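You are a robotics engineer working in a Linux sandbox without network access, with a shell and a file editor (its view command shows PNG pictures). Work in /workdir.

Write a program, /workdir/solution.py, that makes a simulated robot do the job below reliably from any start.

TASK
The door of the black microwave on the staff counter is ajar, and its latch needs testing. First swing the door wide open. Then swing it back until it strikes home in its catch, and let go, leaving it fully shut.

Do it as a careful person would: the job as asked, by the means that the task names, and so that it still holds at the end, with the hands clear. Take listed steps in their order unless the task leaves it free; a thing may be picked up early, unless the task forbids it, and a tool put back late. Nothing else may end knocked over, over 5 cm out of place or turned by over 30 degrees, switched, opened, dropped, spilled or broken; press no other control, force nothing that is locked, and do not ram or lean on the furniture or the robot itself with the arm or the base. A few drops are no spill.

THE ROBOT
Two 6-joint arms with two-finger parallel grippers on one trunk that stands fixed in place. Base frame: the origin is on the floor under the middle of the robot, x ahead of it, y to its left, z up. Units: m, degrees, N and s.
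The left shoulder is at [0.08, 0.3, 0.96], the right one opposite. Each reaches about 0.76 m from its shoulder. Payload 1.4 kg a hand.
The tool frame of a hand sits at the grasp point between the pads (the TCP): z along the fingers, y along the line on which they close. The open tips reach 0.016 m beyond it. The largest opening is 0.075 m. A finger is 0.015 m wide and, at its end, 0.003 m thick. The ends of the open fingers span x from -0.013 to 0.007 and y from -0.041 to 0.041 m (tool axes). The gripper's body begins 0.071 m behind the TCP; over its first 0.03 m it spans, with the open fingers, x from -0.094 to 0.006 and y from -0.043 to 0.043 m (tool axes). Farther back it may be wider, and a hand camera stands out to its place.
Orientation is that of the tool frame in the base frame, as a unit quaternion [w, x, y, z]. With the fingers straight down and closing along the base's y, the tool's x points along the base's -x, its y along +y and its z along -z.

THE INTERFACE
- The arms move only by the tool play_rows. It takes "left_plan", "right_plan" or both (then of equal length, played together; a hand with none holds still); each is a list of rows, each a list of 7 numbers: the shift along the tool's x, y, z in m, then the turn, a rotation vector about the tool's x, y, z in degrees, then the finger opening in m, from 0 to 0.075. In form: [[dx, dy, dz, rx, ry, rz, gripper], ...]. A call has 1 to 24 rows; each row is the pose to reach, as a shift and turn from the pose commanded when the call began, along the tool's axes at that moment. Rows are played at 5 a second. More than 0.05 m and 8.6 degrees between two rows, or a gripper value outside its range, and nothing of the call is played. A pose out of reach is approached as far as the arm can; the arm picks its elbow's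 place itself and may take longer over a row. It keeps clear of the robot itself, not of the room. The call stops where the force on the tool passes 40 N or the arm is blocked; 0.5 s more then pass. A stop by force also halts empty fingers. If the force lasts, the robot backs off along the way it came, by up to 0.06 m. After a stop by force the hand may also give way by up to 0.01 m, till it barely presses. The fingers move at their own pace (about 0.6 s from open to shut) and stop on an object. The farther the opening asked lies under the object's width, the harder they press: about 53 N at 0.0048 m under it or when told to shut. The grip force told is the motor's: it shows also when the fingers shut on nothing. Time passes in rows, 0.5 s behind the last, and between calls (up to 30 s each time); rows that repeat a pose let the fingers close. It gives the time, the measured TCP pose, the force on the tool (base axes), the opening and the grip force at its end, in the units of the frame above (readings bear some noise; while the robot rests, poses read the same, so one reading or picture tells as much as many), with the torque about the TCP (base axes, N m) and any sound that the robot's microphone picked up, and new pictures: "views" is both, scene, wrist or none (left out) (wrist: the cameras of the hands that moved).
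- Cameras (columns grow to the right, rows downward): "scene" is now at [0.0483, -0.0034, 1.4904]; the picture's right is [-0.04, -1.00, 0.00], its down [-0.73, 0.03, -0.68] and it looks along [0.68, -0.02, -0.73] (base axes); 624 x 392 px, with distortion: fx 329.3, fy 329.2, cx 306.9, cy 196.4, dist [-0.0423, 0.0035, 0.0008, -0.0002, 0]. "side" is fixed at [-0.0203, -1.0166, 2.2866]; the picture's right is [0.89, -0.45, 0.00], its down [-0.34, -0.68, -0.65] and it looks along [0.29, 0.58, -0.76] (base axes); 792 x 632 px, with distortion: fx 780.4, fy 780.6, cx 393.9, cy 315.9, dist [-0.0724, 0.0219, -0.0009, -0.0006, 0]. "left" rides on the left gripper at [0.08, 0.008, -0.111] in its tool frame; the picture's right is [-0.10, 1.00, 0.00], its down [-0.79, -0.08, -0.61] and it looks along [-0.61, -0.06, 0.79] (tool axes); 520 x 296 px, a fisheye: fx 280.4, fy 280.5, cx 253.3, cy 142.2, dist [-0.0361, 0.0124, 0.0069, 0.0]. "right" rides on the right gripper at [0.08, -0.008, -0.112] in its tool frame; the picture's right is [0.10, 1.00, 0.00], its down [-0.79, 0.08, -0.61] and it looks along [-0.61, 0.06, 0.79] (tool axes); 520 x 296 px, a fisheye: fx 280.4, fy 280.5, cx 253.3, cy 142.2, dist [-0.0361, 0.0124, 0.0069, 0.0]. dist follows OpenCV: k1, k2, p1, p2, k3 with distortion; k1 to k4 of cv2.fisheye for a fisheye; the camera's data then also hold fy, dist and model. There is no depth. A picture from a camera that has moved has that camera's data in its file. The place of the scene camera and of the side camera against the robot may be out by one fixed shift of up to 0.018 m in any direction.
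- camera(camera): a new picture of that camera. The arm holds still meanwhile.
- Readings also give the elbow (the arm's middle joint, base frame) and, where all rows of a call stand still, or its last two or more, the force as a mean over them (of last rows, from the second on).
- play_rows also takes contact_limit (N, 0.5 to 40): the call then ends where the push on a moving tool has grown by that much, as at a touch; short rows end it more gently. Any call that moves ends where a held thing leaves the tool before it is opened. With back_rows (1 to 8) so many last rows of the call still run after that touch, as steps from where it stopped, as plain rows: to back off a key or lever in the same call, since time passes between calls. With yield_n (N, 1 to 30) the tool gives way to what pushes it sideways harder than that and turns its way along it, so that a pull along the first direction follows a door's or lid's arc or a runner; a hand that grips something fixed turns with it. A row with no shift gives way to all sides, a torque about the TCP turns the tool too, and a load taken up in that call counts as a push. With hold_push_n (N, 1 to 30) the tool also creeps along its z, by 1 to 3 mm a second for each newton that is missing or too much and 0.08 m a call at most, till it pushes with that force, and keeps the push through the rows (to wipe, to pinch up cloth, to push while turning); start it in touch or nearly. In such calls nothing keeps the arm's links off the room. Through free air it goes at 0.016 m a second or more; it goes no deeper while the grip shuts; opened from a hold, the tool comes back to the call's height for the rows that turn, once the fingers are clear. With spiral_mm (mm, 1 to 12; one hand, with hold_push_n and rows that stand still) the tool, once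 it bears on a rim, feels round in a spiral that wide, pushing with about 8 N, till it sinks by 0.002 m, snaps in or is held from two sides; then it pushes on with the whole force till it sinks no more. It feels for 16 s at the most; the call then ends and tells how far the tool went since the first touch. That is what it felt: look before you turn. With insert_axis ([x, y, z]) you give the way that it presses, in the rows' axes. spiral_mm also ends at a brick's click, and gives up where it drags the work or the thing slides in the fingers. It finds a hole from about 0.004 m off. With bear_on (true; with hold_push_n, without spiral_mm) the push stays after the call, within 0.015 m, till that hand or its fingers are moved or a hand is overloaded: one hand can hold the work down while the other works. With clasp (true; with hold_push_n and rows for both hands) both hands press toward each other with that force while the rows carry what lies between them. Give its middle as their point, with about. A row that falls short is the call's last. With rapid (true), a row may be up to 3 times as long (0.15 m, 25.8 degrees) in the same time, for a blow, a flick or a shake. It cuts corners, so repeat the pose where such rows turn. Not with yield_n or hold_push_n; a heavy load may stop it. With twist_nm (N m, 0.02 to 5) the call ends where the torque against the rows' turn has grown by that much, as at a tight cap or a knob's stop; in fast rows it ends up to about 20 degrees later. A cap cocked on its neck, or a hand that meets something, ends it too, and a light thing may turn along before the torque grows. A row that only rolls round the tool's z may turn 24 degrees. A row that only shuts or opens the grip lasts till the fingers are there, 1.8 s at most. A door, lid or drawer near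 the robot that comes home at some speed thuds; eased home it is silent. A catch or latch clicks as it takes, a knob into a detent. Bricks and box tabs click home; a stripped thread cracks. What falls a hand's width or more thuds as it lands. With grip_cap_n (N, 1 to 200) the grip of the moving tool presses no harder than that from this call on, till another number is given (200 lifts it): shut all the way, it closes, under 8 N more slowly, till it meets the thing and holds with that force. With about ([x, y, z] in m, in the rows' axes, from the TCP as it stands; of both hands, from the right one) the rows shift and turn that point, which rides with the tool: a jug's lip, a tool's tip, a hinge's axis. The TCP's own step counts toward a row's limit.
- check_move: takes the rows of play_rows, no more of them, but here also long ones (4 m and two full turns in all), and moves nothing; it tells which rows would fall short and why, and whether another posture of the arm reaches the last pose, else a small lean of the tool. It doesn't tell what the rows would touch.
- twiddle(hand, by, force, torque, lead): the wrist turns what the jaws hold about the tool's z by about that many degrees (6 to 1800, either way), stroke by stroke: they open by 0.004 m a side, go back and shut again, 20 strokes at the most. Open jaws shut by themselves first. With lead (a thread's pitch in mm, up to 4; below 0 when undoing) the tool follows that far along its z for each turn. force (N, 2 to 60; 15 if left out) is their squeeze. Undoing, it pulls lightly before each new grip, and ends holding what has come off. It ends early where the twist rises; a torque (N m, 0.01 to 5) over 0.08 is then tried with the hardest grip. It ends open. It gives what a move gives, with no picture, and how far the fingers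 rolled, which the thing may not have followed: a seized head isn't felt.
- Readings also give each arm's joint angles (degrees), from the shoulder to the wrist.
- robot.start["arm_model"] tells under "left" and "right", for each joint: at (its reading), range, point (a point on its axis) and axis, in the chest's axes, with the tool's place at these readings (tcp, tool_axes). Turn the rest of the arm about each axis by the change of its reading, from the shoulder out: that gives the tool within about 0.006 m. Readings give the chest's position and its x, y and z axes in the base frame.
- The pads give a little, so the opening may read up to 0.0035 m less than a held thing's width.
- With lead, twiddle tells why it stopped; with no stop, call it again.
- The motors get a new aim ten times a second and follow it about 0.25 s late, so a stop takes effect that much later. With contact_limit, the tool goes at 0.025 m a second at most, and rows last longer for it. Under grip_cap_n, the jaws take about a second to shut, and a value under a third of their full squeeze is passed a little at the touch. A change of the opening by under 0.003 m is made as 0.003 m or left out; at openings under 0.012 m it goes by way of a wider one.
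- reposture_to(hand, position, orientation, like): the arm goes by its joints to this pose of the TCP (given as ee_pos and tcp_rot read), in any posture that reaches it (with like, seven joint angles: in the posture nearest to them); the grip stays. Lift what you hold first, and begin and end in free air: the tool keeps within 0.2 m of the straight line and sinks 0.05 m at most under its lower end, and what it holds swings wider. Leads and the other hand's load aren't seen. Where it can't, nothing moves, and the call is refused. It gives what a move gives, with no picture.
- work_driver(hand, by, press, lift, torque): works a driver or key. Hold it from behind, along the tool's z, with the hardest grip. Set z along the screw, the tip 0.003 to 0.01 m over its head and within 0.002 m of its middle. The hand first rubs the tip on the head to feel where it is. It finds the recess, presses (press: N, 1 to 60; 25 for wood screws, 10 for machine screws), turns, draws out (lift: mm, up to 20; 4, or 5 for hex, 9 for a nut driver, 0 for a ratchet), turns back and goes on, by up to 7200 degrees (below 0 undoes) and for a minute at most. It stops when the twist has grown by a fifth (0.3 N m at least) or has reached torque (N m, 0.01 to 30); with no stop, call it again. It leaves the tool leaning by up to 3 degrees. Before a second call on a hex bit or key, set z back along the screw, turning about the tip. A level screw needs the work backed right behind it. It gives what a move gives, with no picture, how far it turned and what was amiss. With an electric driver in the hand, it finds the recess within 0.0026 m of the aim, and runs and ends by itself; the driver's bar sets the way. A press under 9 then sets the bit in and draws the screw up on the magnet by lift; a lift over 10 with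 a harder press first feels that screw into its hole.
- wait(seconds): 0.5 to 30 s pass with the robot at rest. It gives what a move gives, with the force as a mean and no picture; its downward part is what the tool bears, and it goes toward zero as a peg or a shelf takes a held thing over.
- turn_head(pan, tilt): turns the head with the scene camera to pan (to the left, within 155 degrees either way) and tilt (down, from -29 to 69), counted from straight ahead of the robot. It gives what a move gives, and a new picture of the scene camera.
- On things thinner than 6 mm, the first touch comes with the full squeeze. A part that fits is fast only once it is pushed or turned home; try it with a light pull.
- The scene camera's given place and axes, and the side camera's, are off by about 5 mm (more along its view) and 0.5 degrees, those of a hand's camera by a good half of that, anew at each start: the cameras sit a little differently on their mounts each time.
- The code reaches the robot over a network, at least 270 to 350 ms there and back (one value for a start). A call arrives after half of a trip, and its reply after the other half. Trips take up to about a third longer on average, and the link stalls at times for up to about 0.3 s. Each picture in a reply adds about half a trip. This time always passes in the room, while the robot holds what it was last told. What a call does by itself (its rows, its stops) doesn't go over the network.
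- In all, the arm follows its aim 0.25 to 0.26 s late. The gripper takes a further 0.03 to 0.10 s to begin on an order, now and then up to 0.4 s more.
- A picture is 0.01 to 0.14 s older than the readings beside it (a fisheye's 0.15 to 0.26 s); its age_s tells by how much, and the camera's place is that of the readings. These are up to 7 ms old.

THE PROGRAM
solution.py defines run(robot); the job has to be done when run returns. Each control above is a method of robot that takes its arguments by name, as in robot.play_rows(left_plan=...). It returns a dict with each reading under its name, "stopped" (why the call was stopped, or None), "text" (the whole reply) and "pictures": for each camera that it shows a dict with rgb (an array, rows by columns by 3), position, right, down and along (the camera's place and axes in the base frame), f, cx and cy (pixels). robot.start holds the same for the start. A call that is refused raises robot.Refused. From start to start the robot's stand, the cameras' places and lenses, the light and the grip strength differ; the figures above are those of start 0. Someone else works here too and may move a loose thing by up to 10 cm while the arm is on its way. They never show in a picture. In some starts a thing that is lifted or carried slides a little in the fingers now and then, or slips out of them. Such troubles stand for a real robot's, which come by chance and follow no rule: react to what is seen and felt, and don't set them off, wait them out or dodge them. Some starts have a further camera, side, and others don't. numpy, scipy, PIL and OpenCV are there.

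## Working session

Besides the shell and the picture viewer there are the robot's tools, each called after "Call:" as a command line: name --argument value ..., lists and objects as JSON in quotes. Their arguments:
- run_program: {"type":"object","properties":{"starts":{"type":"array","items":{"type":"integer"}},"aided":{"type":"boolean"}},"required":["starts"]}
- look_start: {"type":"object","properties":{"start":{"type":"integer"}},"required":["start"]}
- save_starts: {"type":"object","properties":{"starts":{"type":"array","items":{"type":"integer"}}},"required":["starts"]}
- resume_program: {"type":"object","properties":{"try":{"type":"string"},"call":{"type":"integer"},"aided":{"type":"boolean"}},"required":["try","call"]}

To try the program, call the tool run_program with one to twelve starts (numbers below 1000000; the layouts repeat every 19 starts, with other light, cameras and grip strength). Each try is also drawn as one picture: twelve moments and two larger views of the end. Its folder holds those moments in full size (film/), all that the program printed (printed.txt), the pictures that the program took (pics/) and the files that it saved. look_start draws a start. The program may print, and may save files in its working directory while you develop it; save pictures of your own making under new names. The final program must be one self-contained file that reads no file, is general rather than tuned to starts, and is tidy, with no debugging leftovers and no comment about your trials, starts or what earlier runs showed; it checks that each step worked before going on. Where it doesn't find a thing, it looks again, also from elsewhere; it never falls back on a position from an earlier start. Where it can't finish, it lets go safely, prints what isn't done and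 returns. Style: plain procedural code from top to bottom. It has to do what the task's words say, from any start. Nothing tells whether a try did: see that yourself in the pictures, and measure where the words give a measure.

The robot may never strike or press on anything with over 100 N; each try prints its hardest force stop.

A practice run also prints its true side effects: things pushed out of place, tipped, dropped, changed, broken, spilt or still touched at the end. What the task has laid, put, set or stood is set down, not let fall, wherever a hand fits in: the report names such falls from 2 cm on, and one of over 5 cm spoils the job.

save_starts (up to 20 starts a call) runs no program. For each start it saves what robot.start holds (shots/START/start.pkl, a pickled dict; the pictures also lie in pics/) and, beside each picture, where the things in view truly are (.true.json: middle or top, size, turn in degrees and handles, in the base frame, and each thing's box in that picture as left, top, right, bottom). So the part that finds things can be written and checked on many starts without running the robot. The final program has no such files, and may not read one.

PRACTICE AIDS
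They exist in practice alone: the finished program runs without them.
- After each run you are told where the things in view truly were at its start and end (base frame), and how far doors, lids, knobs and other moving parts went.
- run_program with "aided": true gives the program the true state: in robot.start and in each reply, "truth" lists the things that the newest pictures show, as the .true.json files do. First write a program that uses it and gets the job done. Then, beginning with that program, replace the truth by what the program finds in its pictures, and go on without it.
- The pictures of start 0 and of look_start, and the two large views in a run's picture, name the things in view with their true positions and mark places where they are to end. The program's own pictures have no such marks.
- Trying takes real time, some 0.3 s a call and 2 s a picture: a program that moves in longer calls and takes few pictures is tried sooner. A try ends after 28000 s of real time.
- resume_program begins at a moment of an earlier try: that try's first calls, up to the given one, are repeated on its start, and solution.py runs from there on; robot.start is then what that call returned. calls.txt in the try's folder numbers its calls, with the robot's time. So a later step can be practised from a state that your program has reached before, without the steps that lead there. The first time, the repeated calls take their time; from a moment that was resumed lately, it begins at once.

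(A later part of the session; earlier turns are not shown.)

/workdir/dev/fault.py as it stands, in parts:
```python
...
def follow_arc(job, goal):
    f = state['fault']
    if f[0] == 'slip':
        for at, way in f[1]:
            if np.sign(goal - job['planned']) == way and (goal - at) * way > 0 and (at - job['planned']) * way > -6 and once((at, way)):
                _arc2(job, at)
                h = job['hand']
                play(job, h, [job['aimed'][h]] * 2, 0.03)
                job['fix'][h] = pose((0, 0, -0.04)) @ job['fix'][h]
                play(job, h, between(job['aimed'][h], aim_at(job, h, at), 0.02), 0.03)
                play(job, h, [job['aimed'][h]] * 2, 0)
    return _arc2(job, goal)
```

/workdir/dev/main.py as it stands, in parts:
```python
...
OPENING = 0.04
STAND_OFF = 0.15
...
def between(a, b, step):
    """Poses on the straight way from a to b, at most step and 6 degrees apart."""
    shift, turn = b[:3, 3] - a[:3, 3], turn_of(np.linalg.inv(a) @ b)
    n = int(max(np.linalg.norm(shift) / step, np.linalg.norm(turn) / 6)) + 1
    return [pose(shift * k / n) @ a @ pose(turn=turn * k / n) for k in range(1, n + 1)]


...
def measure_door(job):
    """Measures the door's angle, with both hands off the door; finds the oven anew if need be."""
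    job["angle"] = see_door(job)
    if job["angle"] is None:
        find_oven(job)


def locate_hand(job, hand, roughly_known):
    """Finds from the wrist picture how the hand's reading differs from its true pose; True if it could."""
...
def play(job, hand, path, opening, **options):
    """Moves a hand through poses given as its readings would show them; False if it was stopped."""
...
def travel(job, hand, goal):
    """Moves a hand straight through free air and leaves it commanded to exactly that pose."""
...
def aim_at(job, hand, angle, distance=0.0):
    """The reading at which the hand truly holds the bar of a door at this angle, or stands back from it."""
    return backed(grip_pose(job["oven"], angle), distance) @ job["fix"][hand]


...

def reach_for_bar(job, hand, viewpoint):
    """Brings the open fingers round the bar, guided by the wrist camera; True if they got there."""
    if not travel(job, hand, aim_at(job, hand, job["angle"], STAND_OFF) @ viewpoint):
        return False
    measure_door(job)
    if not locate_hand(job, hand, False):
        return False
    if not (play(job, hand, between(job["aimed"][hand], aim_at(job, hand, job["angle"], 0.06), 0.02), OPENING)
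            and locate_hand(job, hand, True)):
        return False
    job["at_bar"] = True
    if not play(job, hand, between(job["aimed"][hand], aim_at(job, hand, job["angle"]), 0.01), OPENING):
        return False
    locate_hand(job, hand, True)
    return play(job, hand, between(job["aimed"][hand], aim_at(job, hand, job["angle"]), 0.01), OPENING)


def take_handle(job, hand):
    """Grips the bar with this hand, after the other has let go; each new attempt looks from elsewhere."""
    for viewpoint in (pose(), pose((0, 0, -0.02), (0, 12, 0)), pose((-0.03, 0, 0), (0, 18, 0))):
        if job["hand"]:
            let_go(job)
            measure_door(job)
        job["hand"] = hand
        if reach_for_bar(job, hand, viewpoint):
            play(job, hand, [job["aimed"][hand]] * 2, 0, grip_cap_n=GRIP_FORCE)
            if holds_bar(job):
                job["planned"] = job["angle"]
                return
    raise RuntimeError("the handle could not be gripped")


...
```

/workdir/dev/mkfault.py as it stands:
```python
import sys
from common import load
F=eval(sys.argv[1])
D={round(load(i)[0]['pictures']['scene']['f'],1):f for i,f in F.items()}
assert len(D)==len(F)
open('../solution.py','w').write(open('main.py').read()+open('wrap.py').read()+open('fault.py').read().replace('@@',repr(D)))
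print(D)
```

View /tmp/a.png

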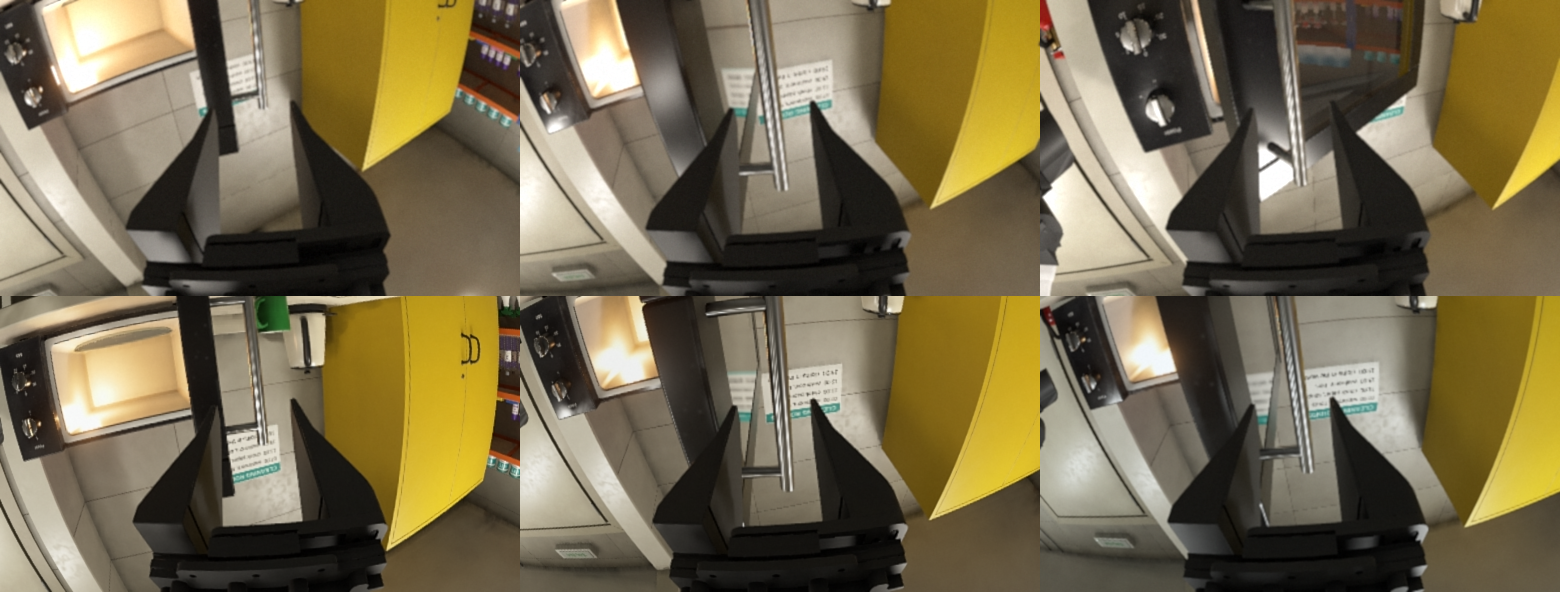

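```bash
cd /workdir/dev; python3 - <<'EOF'
s=open('main.py').read()
a=s.index("def reach_for_bar"); b=s.index("def take_handle")
s=s[:a]+'''def reach_for_bar(job, hand, viewpoint):
    """Brings the open fingers round the bar, guided by the wrist camera; True if they got there."""
    if not travel(job, hand, aim_at(job, hand, job["angle"], STAND_OFF) @ viewpoint):
        return False
    measure_door(job)
    if not locate_hand(job, hand, False):
        return False
    for distance, step in ((0.06, 0.02), (0, 0.01)):
        job["at_bar"] = distance == 0
        if not play(job, hand, between(job["aimed"][hand], aim_at(job, hand, job["angle"], distance), step), OPENING):
            return False
        locate_hand(job, hand, True)  # refines the aim, unless the glass mirrors too much from so near
    return play(job, hand, between(job["aimed"][hand], aim_at(job, hand, job["angle"]), 0.01), OPENING)


'''+s[b:]
open('main.py','w').write(s)
EOF
python3 mkfault.py "{0:('slip',[(50,1),(96,-1)]),1:('slip',[(75,1),(60,-1)]),4:('slip',[(90,1),(97,-1)]),5:('slip',[(35,1),(65,1),(80,-1),(40,-1)]),3:('miss',(0,0,-0.035)),6:('blind',(2,3))}"
```

```text
{329.3: ('slip', [(50, 1), (96, -1)]), 273.9: ('slip', [(75, 1), (60, -1)]), 333.2: ('slip', [(90, 1), (97, -1)]), 308.1: ('slip', [(35, 1), (65, 1), (80, -1), (40, -1)]), 287.3: ('miss', (0, 0, -0.035)), 301.7: ('blind', (2, 3))}
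```

Call:
run_program --starts '[0,1,4,5,3,6]' --aided true

```text
start 0: the program ran to its end; ended at 207 s after 111 calls; force stops 0; side effects: none; picture: runs/011_start0/film.png
truly, at the start (base frame, m): microwave door middle [0.664, -0.16, 1.041], turned to 25.0 degrees (shut 0.0, open 100.0); microwave timer dial middle [0.527, -0.362, 0.997], turned to -0.0 degrees (shut 0.0, open 300.0); microwave power dial middle [0.527, -0.362, 1.094], turned to 180.0 degrees (shut 0.0, open 180.0)
truly, at the end (base frame, m): microwave door middle [0.709, -0.219, 1.041], turned to -0.0 degrees (shut 0.0, open 100.0); microwave timer dial middle [0.527, -0.362, 0.997], turned to -0.0 degrees (shut 0.0, open 300.0); microwave power dial middle [0.527, -0.362, 1.094], turned to 180.0 degrees (shut 0.0, open 180.0)
truly, parts that move: microwave door turns from 0 (shut) to 100 (open) degrees: 25 at the start, -0 to 97.6 on the way, -0 at the end; microwave timer dial turns from 0 (shut) to 300 (open) degrees: -0 at the start, -0 to -0 on the way, -0 at the end; microwave power dial turns from 0 (shut) to 180 (open) degrees: 180 at the start, 180 to 180 on the way, 180 at the end; microwave turntable turns from 0 (shut) to 90 (open) degrees: 0 at the start, 0 to 0 on the way, 0 at the end
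The door stands wide open at 97 degrees.
The door has clicked home and is shut; the hands are clear.

start 1: the program ran to its end; ended at 158 s after 88 calls; force stops 0; side effects: none; picture: runs/011_start1/film.png
truly, at the start (base frame, m): microwave door middle [0.699, -0.054, 1.041], turned to 25.0 degrees (shut 0.0, open 100.0); microwave timer dial middle [0.562, -0.256, 0.997], turned to -0.0 degrees (shut 0.0, open 300.0); microwave power dial middle [0.562, -0.256, 1.094], turned to 180.0 degrees (shut 0.0, open 180.0)
truly, at the end (base frame, m): microwave door middle [0.744, -0.113, 1.041], turned to -0.0 degrees (shut 0.0, open 100.0); microwave timer dial middle [0.562, -0.256, 0.997], turned to -0.0 degrees (shut 0.0, open 300.0); microwave power dial middle [0.562, -0.256, 1.094], turned to 180.0 degrees (shut 0.0, open 180.0)
truly, parts that move: microwave door turns from 0 (shut) to 100 (open) degrees: 25 at the start, -0 to 98.9 on the way, -0 at the end; microwave timer dial turns from 0 (shut) to 300 (open) degrees: -0 at the start, -0 to -0 on the way, -0 at the end; microwave power dial turns from 0 (shut) to 180 (open) degrees: 180 at the start, 180 to 180 on the way, 180 at the end; microwave turntable turns from 0 (shut) to 90 (open) degrees: 0 at the start, 0 to 0 on the way, 0 at the end
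The door stands wide open at 97 degrees.
The door has clicked home and is shut; the hands are clear.

start 4: the program ran to its end; ended at 160 s after 88 calls; force stops 0; side effects: none; picture: runs/011_start4/film.png
truly, at the start (base frame, m): microwave door middle [0.699, -0.054, 1.041], turned to 25.0 degrees (shut 0.0, open 100.0); microwave timer dial middle [0.562, -0.256, 0.997], turned to -0.0 degrees (shut 0.0, open 300.0); microwave power dial middle [0.562, -0.256, 1.094], turned to 180.0 degrees (shut 0.0, open 180.0)
truly, at the end (base frame, m): microwave door middle [0.744, -0.113, 1.041], turned to -0.0 degrees (shut 0.0, open 100.0); microwave timer dial middle [0.562, -0.256, 0.997], turned to -0.0 degrees (shut 0.0, open 300.0); microwave power dial middle [0.562, -0.256, 1.094], turned to 180.0 degrees (shut 0.0, open 180.0)
truly, parts that move: microwave door turns from 0 (shut) to 100 (open) degrees: 25 at the start, -0 to 99.4 on the way, -0 at the end; microwave timer dial turns from 0 (shut) to 300 (open) degrees: -0 at the start, -0 to -0 on the way, -0 at the end; microwave power dial turns from 0 (shut) to 180 (open) degrees: 180 at the start, 180 to 180 on the way, 180 at the end; microwave turntable turns from 0 (shut) to 90 (open) degrees: 0 at the start, 0 to 0 on the way, 0 at the end
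The door stands wide open at 98 degrees.
The door has clicked home and is shut; the hands are clear.

start 5: the program ran to its end; ended at 62 s after 32 calls; force stops 0; side effects: none; picture: runs/011_start5/film.png
truly, at the start (base frame, m): microwave door middle [0.664, -0.089, 1.041], turned to 25.0 degrees (shut 0.0, open 100.0); microwave timer dial middle [0.527, -0.291, 0.997], turned to -0.0 degrees (shut 0.0, open 300.0); microwave power dial middle [0.527, -0.291, 1.094], turned to 180.0 degrees (shut 0.0, open 180.0)
truly, at the end (base frame, m): microwave door middle [0.655, -0.065, 1.041], turned to 33.5 degrees (shut 0.0, open 100.0); microwave timer dial middle [0.527, -0.291, 0.997], turned to -0.0 degrees (shut 0.0, open 300.0); microwave power dial middle [0.527, -0.291, 1.094], turned to 180.0 degrees (shut 0.0, open 180.0)
truly, parts that move: microwave door turns from 0 (shut) to 100 (open) degrees: 25 at the start, 25 to 33.5 on the way, 33.5 at the end; microwave timer dial turns from 0 (shut) to 300 (open) degrees: -0 at the start, -0 to -0 on the way, -0 at the end; microwave power dial turns from 0 (shut) to 180 (open) degrees: 180 at the start, 180 to 180 on the way, 180 at the end; microwave turntable turns from 0 (shut) to 90 (open) degrees: 0 at the start, 0 to 0 on the way, 0 at the end
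Not done: the door was not swung wide open, and it is not shut (row 1 steps farther than a row can; nothing moved).

start 3: the program ran to its end; ended at 185 s after 103 calls; force stops 0; side effects: none; picture: runs/011_start3/film.png
truly, at the start (base frame, m): microwave door middle [0.664, -0.16, 1.041], turned to 25.0 degrees (shut 0.0, open 100.0); microwave timer dial middle [0.527, -0.362, 0.997], turned to -0.0 degrees (shut 0.0, open 300.0); microwave power dial middle [0.527, -0.362, 1.094], turned to 180.0 degrees (shut 0.0, open 180.0)
truly, at the end (base frame, m): microwave door middle [0.709, -0.219, 1.041], turned to -0.0 degrees (shut 0.0, open 100.0); microwave timer dial middle [0.527, -0.362, 0.997], turned to -0.0 degrees (shut 0.0, open 300.0); microwave power dial middle [0.527, -0.362, 1.094], turned to 180.0 degrees (shut 0.0, open 180.0)
truly, parts that move: microwave door turns from 0 (shut) to 100 (open) degrees: 25 at the start, -0 to 95.7 on the way, -0 at the end; microwave timer dial turns from 0 (shut) to 300 (open) degrees: -0 at the start, -0 to -0 on the way, -0 at the end; microwave power dial turns from 0 (shut) to 180 (open) degrees: 180 at the start, 180 to 180 on the way, 180 at the end; microwave turntable turns from 0 (shut) to 90 (open) degrees: 0 at the start, 0 to 0 on the way, 0 at the end
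The door stands wide open at 95 degrees.
The door has clicked home and is shut; the hands are clear.

start 6: the program ran to its end; ended at 101 s after 52 calls; force stops 0; side effects: none; picture: runs/011_start6/film.png
truly, at the start (base frame, m): microwave door middle [0.664, -0.16, 1.041], turned to 25.0 degrees (shut 0.0, open 100.0); microwave timer dial middle [0.527, -0.362, 0.997], turned to -0.0 degrees (shut 0.0, open 300.0); microwave power dial middle [0.527, -0.362, 1.094], turned to 180.0 degrees (shut 0.0, open 180.0)
truly, at the end (base frame, m): microwave door middle [0.709, -0.219, 1.041], turned to -0.0 degrees (shut 0.0, open 100.0); microwave timer dial middle [0.527, -0.362, 0.997], turned to -0.0 degrees (shut 0.0, open 300.0); microwave power dial middle [0.527, -0.362, 1.094], turned to 180.0 degrees (shut 0.0, open 180.0)
truly, parts that move: microwave door turns from 0 (shut) to 100 (open) degrees: 25 at the start, -0 to 95.3 on the way, -0 at the end; microwave timer dial turns from 0 (shut) to 300 (open) degrees: -0 at the start, -0 to -0 on the way, -0 at the end; microwave power dial turns from 0 (shut) to 180 (open) degrees: 180 at the start, 180 to 180 on the way, 180 at the end; microwave turntable turns from 0 (shut) to 90 (open) degrees: 0 at the start, 0 to 0 on the way, 0 at the end
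The door stands wide open at 94 degrees.
The door has clicked home and is shut; the hands are clear.
```

```bash
cd /workdir/runs; sed -n '/inject/,$p' 011_start5/dev.txt | cut -c1-130 | head -32; cd ../dev; python3 - <<'EOF'
s=open('fault.py').read()
s=s.replace("                play(job, h, [job['aimed'][h]] * 2, 0)\n","                play(job, h, [job['aimed'][h]] * 2, 0)\n                break\n")
open('fault.py','w').write(s)
EOF
python3 mkfault.py "{5:('slip',[(35,1),(65,1),(80,-1),(40,-1)]),7:('past',6.0),8:('past',-5)}"
```

```text
!!!! inject (35, 1)
# 20 play_rows l 36.8 F [5.5, -5.0, -0.2] gap 0.0107 22.6 q [38, 20, 0, 115, -46, 92, 1] [33.4] []
      dev [-3.1 -4.5  3.3] [ 0.7 -0.7  0.2] spare 0.192 planned 25.1
# 21 play_rows l 39.1 F [0.3, -0.4, -0.1] gap 0.0298 0.1 q [38, 20, 0, 115, -47, 92, 1] [33.5] []
      dev [-2.8 -6.   3.5] [ 1.  -0.8  0.2] spare 0.192 planned 35.0
# 22 play_rows l 40.5 F [4.3, -2.7, 0.1] gap 0.0298 0.0 q [38, 12, 0, 126, -48, 93, 1] [33.5] []
      dev [ 3.2 -1.1  1.4] [0.2 0.6 0.1] spare 0.230 planned 35.0
# 23 play_rows l 42.8 F [2.5, -1.9, -0.8] gap 0.0 43.6 q [38, 12, 0, 126, -48, 93, 1] [33.5] []
      dev [5.  0.  0.4] [0.1 0.7 0.2] spare 0.230 planned 35.0
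!!!! inject (65, 1)
# 24 play_rows l 45.0 F [2.9, -2.4, -0.5] gap 0.0 42.8 q [26, 4, 0, 135, -49, 81, 1] [33.5] []
      dev [ 4.4 -0.7  2.8] [-0.1  0.8  0.3] spare 0.228 planned 35.0
# 25 play_rows l 46.5 F [4.5, -1.9, -1.8] gap 0.03 0.1 q [26, 4, 0, 135, -49, 81, 1] [33.5] []
      dev [ 3.6 -0.9  2.2] [-0.1  0.7  0.4] spare 0.228 planned 35.0
# 26 play_rows l 48.5 F [3.4, -1.5, 0.4] gap 0.03 0.1 q [7, -3, 0, 142, -49, 62, 1] [33.5] []
      dev [0.5 2.1 2.5] [-0.2  0.4  0.5] spare 0.174 planned 35.0
# 27 play_rows l 51.0 F [1.7, -0.5, -0.1] gap 0.0 32.3 q [7, -4, 0, 142, -50, 62, 2] [33.5] []
      dev [-0.3  0.9  1.2] [-0.1  0.1 -0.1] spare 0.174 planned 35.0
# 28 play_rows l 52.4 F [-1.8, 0.0, 0.7] gap 0.0 32.2 q [7, -4, 0, 142, -50, 62, 2] [33.5] []
      dev [ 0.1 -0.4  0.1] [ 0.  0. -0.] spare 0.175 planned 35.0
# 29 play_rows l 54.1 F [-0.3, -0.8, 0.0] gap 0.04 0.0 q [7, -4, 0, 142, -50, 62, 2] [33.5] []
      dev [ 0.2 -0.2  0. ] [0.1 0.1 0.1] spare 0.175 planned 35.0
# 30 play_rows l 57.3 F [5.1, 0.0, 2.7] gap 0.04 0.0 q [34, -55, 0, 166, -23, 108, 2] [33.5] []
      dev [-4.3 -1.2  0.4] [ 0.4 -0.9 -0.5] spare 0.201 planned 35.0
# 31 play_rows l 61.4 F [-6.8, -0.9, -1.9] gap 0.04 0.1 q [0, 24, 0, 89, 66, 90, 0] [33.5] []
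      dev [ 1.8 -0.  -0.5] [ 0.2 -0.3 -0.2] spare 0.058 planned 35.0
{308.1: ('slip', [(35, 1), (65, 1), (80, -1), (40, -1)]), 339.5: ('past', 6.0), 293.4: ('past', -5)}
```

Call:
run_program --starts '[5,7,8]' --aided true

```text
start 5: the program ran to its end; ended at 246 s after 132 calls; force stops 0; side effects: none; picture: runs/012_start5/film.png
truly, at the start (base frame, m): microwave door middle [0.664, -0.089, 1.041], turned to 25.0 degrees (shut 0.0, open 100.0); microwave timer dial middle [0.527, -0.291, 0.997], turned to -0.0 degrees (shut 0.0, open 300.0); microwave power dial middle [0.527, -0.291, 1.094], turned to 180.0 degrees (shut 0.0, open 180.0)
truly, at the end (base frame, m): microwave door middle [0.709, -0.148, 1.041], turned to -0.0 degrees (shut 0.0, open 100.0); microwave timer dial middle [0.527, -0.291, 0.997], turned to -0.0 degrees (shut 0.0, open 300.0); microwave power dial middle [0.527, -0.291, 1.094], turned to 180.0 degrees (shut 0.0, open 180.0)
truly, parts that move: microwave door turns from 0 (shut) to 100 (open) degrees: 25 at the start, -0 to 96.8 on the way, -0 at the end; microwave timer dial turns from 0 (shut) to 300 (open) degrees: -0 at the start, -0 to -0 on the way, -0 at the end; microwave power dial turns from 0 (shut) to 180 (open) degrees: 180 at the start, 180 to 180 on the way, 180 at the end; microwave turntable turns from 0 (shut) to 90 (open) degrees: 0 at the start, 0 to 0 on the way, 0 at the end
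The door stands wide open at 96 degrees.
The door has clicked home and is shut; the hands are clear.

start 7: the program ran to its end; ended at 118 s after 63 calls; force stops 1, the hardest at 40 N; side effects: none; picture: runs/012_start7/film.png
truly, at the start (base frame, m): microwave door middle [0.699, -0.054, 1.041], turned to 25.0 degrees (shut 0.0, open 100.0); microwave timer dial middle [0.562, -0.256, 0.997], turned to -0.0 degrees (shut 0.0, open 300.0); microwave power dial middle [0.562, -0.256, 1.094], turned to 180.0 degrees (shut 0.0, open 180.0)
truly, at the end (base frame, m): microwave door middle [0.744, -0.113, 1.041], turned to -0.0 degrees (shut 0.0, open 100.0); microwave timer dial middle [0.562, -0.256, 0.997], turned to -0.0 degrees (shut 0.0, open 300.0); microwave power dial middle [0.562, -0.256, 1.094], turned to 180.0 degrees (shut 0.0, open 180.0)
truly, parts that move: microwave door turns from 0 (shut) to 100 (open) degrees: 25 at the start, 0 to 95.2 on the way, -0 at the end; microwave timer dial turns from 0 (shut) to 300 (open) degrees: -0 at the start, -0 to -0 on the way, -0 at the end; microwave power dial turns from 0 (shut) to 180 (open) degrees: 180 at the start, 180 to 180 on the way, 180 at the end; microwave turntable turns from 0 (shut) to 90 (open) degrees: 0 at the start, 0 to 0 on the way, 0 at the end
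The door stands wide open at 94 degrees.
The door has clicked home and is shut; the hands are clear.

start 8: the program ran to its end; ended at 192 s after 104 calls; force stops 0; side effects: none; picture: runs/012_start8/film.png
truly, at the start (base frame, m): microwave door middle [0.664, -0.089, 1.041], turned to 25.0 degrees (shut 0.0, open 100.0); microwave timer dial middle [0.527, -0.291, 0.997], turned to -0.0 degrees (shut 0.0, open 300.0); microwave power dial middle [0.527, -0.291, 1.094], turned to 180.0 degrees (shut 0.0, open 180.0)
truly, at the end (base frame, m): microwave door middle [0.709, -0.148, 1.041], turned to -0.0 degrees (shut 0.0, open 100.0); microwave timer dial middle [0.527, -0.291, 0.997], turned to -0.0 degrees (shut 0.0, open 300.0); microwave power dial middle [0.527, -0.291, 1.094], turned to 180.0 degrees (shut 0.0, open 180.0)
truly, parts that move: microwave door turns from 0 (shut) to 100 (open) degrees: 25 at the start, -0 to 95.6 on the way, -0 at the end; microwave timer dial turns from 0 (shut) to 300 (open) degrees: -0 at the start, -0 to -0 on the way, -0 at the end; microwave power dial turns from 0 (shut) to 180 (open) degrees: 180 at the start, 180 to 180 on the way, 180 at the end; microwave turntable turns from 0 (shut) to 90 (open) degrees: 0 at the start, 0 to 0 on the way, 0 at the end
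The door stands wide open at 95 degrees.
Not done: the door is not known to be shut in its catch (the catch was not heard to take).
```

```bash
cd /workdir/runs; grep -E "play_rows r" 012_start8/dev.txt | sed -E 's/ q \[[^]]*\]//' | cut -c1-110 | sed -n '5,40p'; echo; for d in 010_start[2-47-9] 011_start[01346] 012_start5; do echo $d $(grep "click" $d/dev.txt | sed -E 's/ q \[[^]]*\]//'| cut -c1-110) $(tail -n1 $d/dev.txt); done
```

```text
# 53 play_rows r 99.7 F [-2.7, -1.7, 0.4] gap 0.0112 27.2 [18.7] []
# 54 play_rows r 101.5 F [2.7, 0.9, -1.0] gap 0.0111 27.0 [4.0] []
# 55 play_rows r 102.6 F [-0.4, -0.5, -2.5] gap 0.0112 27.1 [4.0] []
# 56 play_rows r 104.1 F [-1.4, -0.5, 0.0] gap 0.0401 0.0 [4.0] []
# 57 play_rows r 107.3 F [2.2, 2.3, 0.4] gap 0.0401 0.0 [4.0] []
# 58 play_rows r 111.4 F [-3.2, 1.5, -0.1] gap 0.0401 0.0 [4.0] []
# 61 play_rows r 118.1 F [-0.4, -1.1, 2.2] gap 0.0401 0.1 [4.0] []
# 67 play_rows r 126.5 F [-5.2, -2.6, 0.2] gap 0.0401 0.0 [4.0] []
# 70 play_rows r 131.1 F [-4.1, -0.6, -1.8] gap 0.0401 0.0 [4.0] []
# 73 play_rows r 134.1 F [-2.6, 0.1, -1.2] gap 0.0401 0.1 [4.0] []
# 74 play_rows r 137.5 F [-2.0, -1.6, 0.6] gap 0.0109 22.6 [4.0] []
# 75 play_rows r 139.3 F [-4.4, -3.2, 0.0] gap 0.0109 23.0 [14.2] []
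# 76 play_rows r 141.0 F [3.1, 0.5, -1.1] gap 0.0108 22.5 [3.3] []
# 77 play_rows r 142.1 F [0.8, 0.2, 0.6] gap 0.0109 23.1 [3.3] []
# 78 play_rows r 143.5 F [0.4, 0.7, -1.2] gap 0.0399 0.1 [-0.0] ['heard: click']
# 79 play_rows r 146.8 F [4.4, 3.1, -0.3] gap 0.0399 0.0 [-0.0] []
# 80 play_rows r 150.8 F [-5.4, 0.0, -1.7] gap 0.0399 0.1 [-0.0] []
# 83 play_rows r 157.7 F [1.4, -1.7, 3.8] gap 0.0399 0.1 [-0.0] []
# 89 play_rows r 165.9 F [-3.6, -2.4, -0.9] gap 0.0399 0.2 [-0.0] []
# 92 play_rows r 170.1 F [-5.7, -2.1, 0.3] gap 0.0399 0.0 [-0.0] []
# 95 play_rows r 173.2 F [-3.1, -2.0, 0.4] gap 0.0399 0.2 [-0.0] []
# 96 play_rows r 176.1 F [-1.5, -0.8, 0.0] gap 0.011 27.6 [0.0] []
# 97 play_rows r 178.2 F [-1.0, -2.8, -0.5] gap 0.011 27.6 [14.0] []
# 98 play_rows r 179.8 F [4.4, 1.4, 0.4] gap 0.011 28.4 [2.5] []
# 99 play_rows r 180.8 F [2.6, -0.2, 0.1] gap 0.011 27.6 [2.5] []
# 100 play_rows r 182.3 F [0.6, -0.4, 0.2] gap 0.04 0.0 [-0.0] ['heard: click']
# 101 play_rows r 185.6 F [4.6, 3.2, -0.1] gap 0.04 0.2 [-0.0] []
# 102 play_rows r 189.7 F [-7.0, 1.1, -2.2] gap 0.04 0.0 [-0.0] []

010_start2 # 81 play_rows r 151.2 F [-15.0, 4.2, 2.8] gap 0.0106 24.2 [-0.0] ['heard: click'] fit angle 0.56 n 180 mean 0.97 door 75 0.98
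010_start3 # 85 play_rows r 164.5 F [-25.5, 4.3, 0.7] gap 0.0106 26.6 [-0.0] ['heard: click'] fit angle 0.59 n 174 mean 0.99 door 76 0.99
010_start4 # 74 play_rows r 135.2 F [-11.5, 2.7, 0.9] gap 0.0099 21.8 [-0.0] ['heard: click'] fit angle 0.51 n 186 mean 0.93 door 74 0.91
010_start7 # 58 play_rows r 115.0 F [-15.7, 4.7, 0.9] gap 0.0112 24.4 [-0.0] ['heard: click'] fit angle 0.38 n 185 mean 0.93 door 73 0.90
010_start8 # 91 play_rows r 169.4 F [-14.0, 4.9, 0.9] gap 0.0109 27.5 [-0.0] ['heard: click'] fit angle 0.50 n 181 mean 0.96 door 75 0.95
010_start9 # 54 play_rows r 99.5 F [2.8, 1.5, 0.1] gap 0.0096 35.8 [0.1] ['heard: click'] fit angle 0.50 n 175 mean 0.98 door 75 0.99
011_start0 # 105 play_rows r 194.4 F [-17.4, 4.0, 0.7] gap 0.0108 26.2 [-0.0] ['heard: click'] fit angle 0.80 n 173 mean 0.98 door 75 0.97
011_start1 # 82 play_rows r 146.2 F [-15.1, 2.9, 0.9] gap 0.0113 24.1 [-0.0] ['heard: click'] fit angle 0.39 n 186 mean 0.96 door 74 0.97
011_start3 # 97 play_rows r 173.1 F [-18.0, 3.9, 2.6] gap 0.0106 22.8 [-0.0] ['heard: click'] fit angle 0.67 n 174 mean 0.99 door 76 1.00
011_start4 # 82 play_rows r 148.3 F [-4.3, 4.3, 1.7] gap 0.0099 22.4 [-0.0] ['heard: click'] fit angle 0.43 n 186 mean 0.95 door 74 0.91
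011_start6 # 46 play_rows r 89.8 F [-18.1, 3.5, 0.6] gap 0.0112 27.0 [-0.0] ['heard: click'] fit angle 0.63 n 173 mean 0.99 door 75 1.00
012_start5 # 126 play_rows r 234.0 F [-11.7, 5.6, 1.2] gap 0.0118 24.4 [-0.0] ['heard: click'] fit angle 0.53 n 182 mean 0.98 door 75 1.00
```

```bash
cd /workdir/dev; cp main.py ../solution.py; python3 -m pyflakes ../solution.py 2>&1 | head; awk 'length>120' ../solution.py | wc -l; sed -n '/^def see_door/,$p' ../solution.py; python3 -c "print([(n,n%19) for n in (1900,1901,1902,3803,3804,3815,57006,57007,57016,190009,190010,190018)])"
```

```text
python3.13: No module named pyflakes
0
def see_door(job):
    """The door's angle in a new head picture, or None if the oven isn't seen in its known place."""
    guesses = [dict(oven=job["oven"], angle=angle, centre=job["oven"][:3, 3], slide=0,
                    spread=(0.002, 0.002, 0.002, 0.2, 0.2, 0.2, 5)) for angle in range(0, 103, 2)]
    found = best_fit(look(job, "scene"), guesses, 60)
    return found[1] if found and np.linalg.norm((found[0] - job["oven"])[:3, 3]) < 0.015 else None


def measure_door(job):
    """Measures the door's angle, with both hands off the door; finds the oven anew if need be."""
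    job["angle"] = see_door(job)
    if job["angle"] is None:
        find_oven(job)


def locate_hand(job, hand, roughly_known):
    """Finds from the wrist picture how the hand's reading differs from its true pose; True if it could."""
    view = look(job, hand)
    read = tool_pose(job["reply"], hand)
    if roughly_known:
        fixes, reach, spread = [job["fix"][hand]], 16, (0.008, 0.008, 0.008, 1.5, 1.5, 1.5, 0.7)
    else:
        fixes = [pose((0, 0, depth), (0, 0, roll)) for depth in (-0.025, 0, 0.025) for roll in (-4, 0, 4)]
        reach, spread = 88, (0.02, 0.02, 0.02, 4, 4, 4, 0.7)
    guesses = [dict(oven=read @ fix @ np.linalg.inv(read) @ job["oven"], angle=job["angle"], centre=read[:3, 3],
                    slide=reach, spread=spread) for fix in fixes]
    found = best_fit(view, guesses, 40)
    if not found:
        return False
    fix = np.linalg.inv(read) @ found[0] @ np.linalg.inv(job["oven"]) @ read
    if np.linalg.norm(fix[:3, 3]) > 0.08 or np.linalg.norm(turn_of(fix)) > 13:
        return False
    job["fix"][hand], job["angle"] = fix, found[1]
    return True


# ---------------------------------------------------------------- moving

def play(job, hand, path, opening, **options):
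    """Moves a hand through poses given as its readings would show them; False if it was stopped."""
    for first in range(0, len(path), 24):
        part = path[first:first + 24]
        steps = np.linalg.inv(job["aimed"][hand]) @ np.array(part)
        rows = [[*step[:3, 3].tolist(), *turn_of(step).tolist(), opening] for step in steps]
        job["reply"] = job["robot"].play_rows(**{hand + "_plan": rows}, **options)
        if job["reply"]["stopped"]:
            job["aimed"][hand] = tool_pose(job["reply"], hand)
            return False
        job["aimed"][hand] = part[-1]
    return True


def travel(job, hand, goal):
    """Moves a hand straight through free air and leaves it commanded to exactly that pose."""
    if not play(job, hand, between(job["aimed"][hand], goal, 0.03), OPENING):
        return False
    x, y, z, w = Rotation.from_matrix(goal[:3, :3]).as_quat().tolist()
    job["reply"] = job["robot"].reposture_to(hand=hand, position=goal[:3, 3].tolist(), orientation=[w, x, y, z],
                                             like=list(job["reply"][hand + "_joint angles"]))
    return not job["reply"]["stopped"]


def aim_at(job, hand, angle, distance=0.0):
    """The reading at which the hand truly holds the bar of a door at this angle, or stands back from it."""
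    return backed(grip_pose(job["oven"], angle), distance) @ job["fix"][hand]


def holds_bar(job):
    return 0.005 < job["reply"][job["hand"] + "_finger_gap"] < 0.017


def let_go(job):
    """Takes the strain off the bar, opens the fingers, draws the hand out and puts it back to rest."""
    hand, job["hand"] = job["hand"], None
    if hand is None:
        return
    if job["at_bar"]:
        job["at_bar"] = False
        if job["reply"][hand + "_finger_gap"] < 0.017:
            play(job, hand, between(job["aimed"][hand], tool_pose(job["reply"], hand), 0.01), 0)
        play(job, hand, [job["aimed"][hand]] * 2, OPENING)
        grip = job["aimed"][hand] @ np.linalg.inv(job["fix"][hand])
        path = [backed(grip, d) @ job["fix"][hand] for d in steps_to(0, STAND_OFF, 0.013)]
        if not play(job, hand, path, OPENING):
            raise RuntimeError("the hand could not be drawn away from the door")
    play(job, hand, between(job["aimed"][hand], job["rest"][hand], 0.03), OPENING)


def reach_for_bar(job, hand, viewpoint):
    """Brings the open fingers round the bar, guided by the wrist camera; True if they got there."""
    if not travel(job, hand, aim_at(job, hand, job["angle"], STAND_OFF) @ viewpoint):
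        return False
    measure_door(job)
    if not locate_hand(job, hand, False):
        return False
    for distance, step in ((0.06, 0.02), (0, 0.01)):
        job["at_bar"] = distance == 0
        if not play(job, hand, between(job["aimed"][hand], aim_at(job, hand, job["angle"], distance), step), OPENING):
            return False
        locate_hand(job, hand, True)  # refines the aim, unless the glass mirrors too much from so near
    return play(job, hand, between(job["aimed"][hand], aim_at(job, hand, job["angle"]), 0.01), OPENING)


def take_handle(job, hand):
    """Grips the bar with this hand, after the other has let go; each new attempt looks from elsewhere."""
    for viewpoint in (pose(), pose((0, 0, -0.02), (0, 12, 0)), pose((-0.03, 0, 0), (0, 18, 0))):
        if job["hand"]:
            let_go(job)
            measure_door(job)
        job["hand"] = hand
        if reach_for_bar(job, hand, viewpoint):
            play(job, hand, [job["aimed"][hand]] * 2, 0, grip_cap_n=GRIP_FORCE)
            if holds_bar(job):
                job["planned"] = job["angle"]
                return
    raise RuntimeError("the handle could not be gripped")


def steps_to(start, goal, step):
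    """Even steps from start to goal, none longer than step."""
    return np.linspace(start, goal, int(abs(goal - start) / step) + 2)[1:]


def follow_arc(job, goal):
    """Swings the held door in stretches, giving way along the door after each; False if stopped or slipped."""
    hand = job["hand"]
    for angle in steps_to(job["planned"], goal, 18):
        path = [aim_at(job, hand, a) for a in steps_to(job["planned"], angle, 2.5)]
        if not (play(job, hand, path, 0) and holds_bar(job)):
            return False
        job["planned"] = angle
        along = door_pose(job["oven"], angle)[:3, 0]
        strain = (tool_pose(job["reply"], hand) - job["aimed"][hand])[:3, 3] @ along
        job["fix"][hand] = np.linalg.inv(grip_pose(job["oven"], angle)) @ pose(strain * along) @ job["aimed"][hand]
    return True


def farthest(job, hand, start, goal):
    """The door angle nearest to the goal to which this hand can carry the bar from start."""
    reached = start
    if hand == job["hand"] or spare_reach(hand, aim_at(job, hand, start, STAND_OFF)) > 0.005:
        for angle in np.linspace(start, goal, 60):
            if spare_reach(hand, aim_at(job, hand, angle)) < 0.008:
                break
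            reached = angle
    return reached


# ---------------------------------------------------------------- the job

def swing_door(job, goal, least, most):
    """Swings the door toward the goal until it is seen between the least and the most angle."""
    for _ in range(6):
        hand = min(SHOULDERS, key=lambda h: (abs(farthest(job, h, job["angle"], goal) - goal), h != job["hand"]))
        if hand != job["hand"]:
            take_handle(job, hand)
        if follow_arc(job, farthest(job, hand, job["planned"], goal + job["planned"] - job["angle"])):
            seen = see_door(job)
            job["angle"] = job["planned"] if seen is None else seen
        else:
            let_go(job)
            measure_door(job)
        if least <= job["angle"] <= most:
            return
    raise RuntimeError(f"the door could not be swung to {goal:.0f} degrees")


def strike_home(job):
    """Swings the door briskly into its catch and lets go; the catch must click and the door look shut."""
    hand = max(SHOULDERS, key=lambda h: spare_reach(h, aim_at(job, h, 0)))
    past = FOLLOW_THROUGH
    for _ in range(3):
        if hand != job["hand"]:
            take_handle(job, hand)
        clicked = False
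        if job["planned"] > RUN_UP - 5 or follow_arc(job, RUN_UP):
            path = [aim_at(job, hand, a) for a in np.arange(-past, job["planned"], STRIKE_STEP)[::-1]]
            too_hard = not play(job, hand, path + path[-1:], 0)
            clicked = "click" in job["reply"]["text"]
            past += -0.8 if too_hard else 0.8
        let_go(job)
        measure_door(job)
        if clicked and job["angle"] < SHUT:
            return
    raise RuntimeError("the door does not stay shut" if clicked else "the catch was not heard to take")


def run(robot):
    aimed = {hand: tool_pose(robot.start, hand) for hand in SHOULDERS}
    job = dict(
        robot=robot,
        reply=robot.start,                              # the newest readings
        aimed=aimed,                                    # each hand's commanded pose
        rest={hand: pose((0, 0, 0.03)) @ aimed[hand] for hand in SHOULDERS},
        fix={hand: pose() for hand in SHOULDERS},       # a hand reads as its true pose @ fix
        hand=None,                                      # the hand that is away from its rest
        at_bar=False,                                   # whether its fingers are round the bar
        oven=None,
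        angle=None,                                     # the door's angle as last seen
        planned=None,                                   # the door angle that the holding hand is aimed at
    )
    undone = "the door was not swung wide open, and it is not shut"
    try:
        find_oven(job)
        swing_door(job, WIDE, WIDE_ENOUGH, 180)
        print(f"The door stands wide open at {job['angle']:.0f} degrees.")
        undone = "the door is not known to be shut in its catch"
        swing_door(job, RUN_UP, -180, RUN_UP + 4)
        strike_home(job)
        print("The door has clicked home and is shut; the hands are clear.")
    except (RuntimeError, robot.Refused) as trouble:
        print(f"Not done: {undone} ({trouble}).")
        try:
            let_go(job)
        except (RuntimeError, robot.Refused) as further:
            print(f"The hand is not back at rest ({further}).")
[(1900, 0), (1901, 1), (1902, 2), (3803, 3), (3804, 4), (3815, 15), (57006, 6), (57007, 7), (57016, 16), (190009, 9), (190010, 10), (190018, 18)]
```

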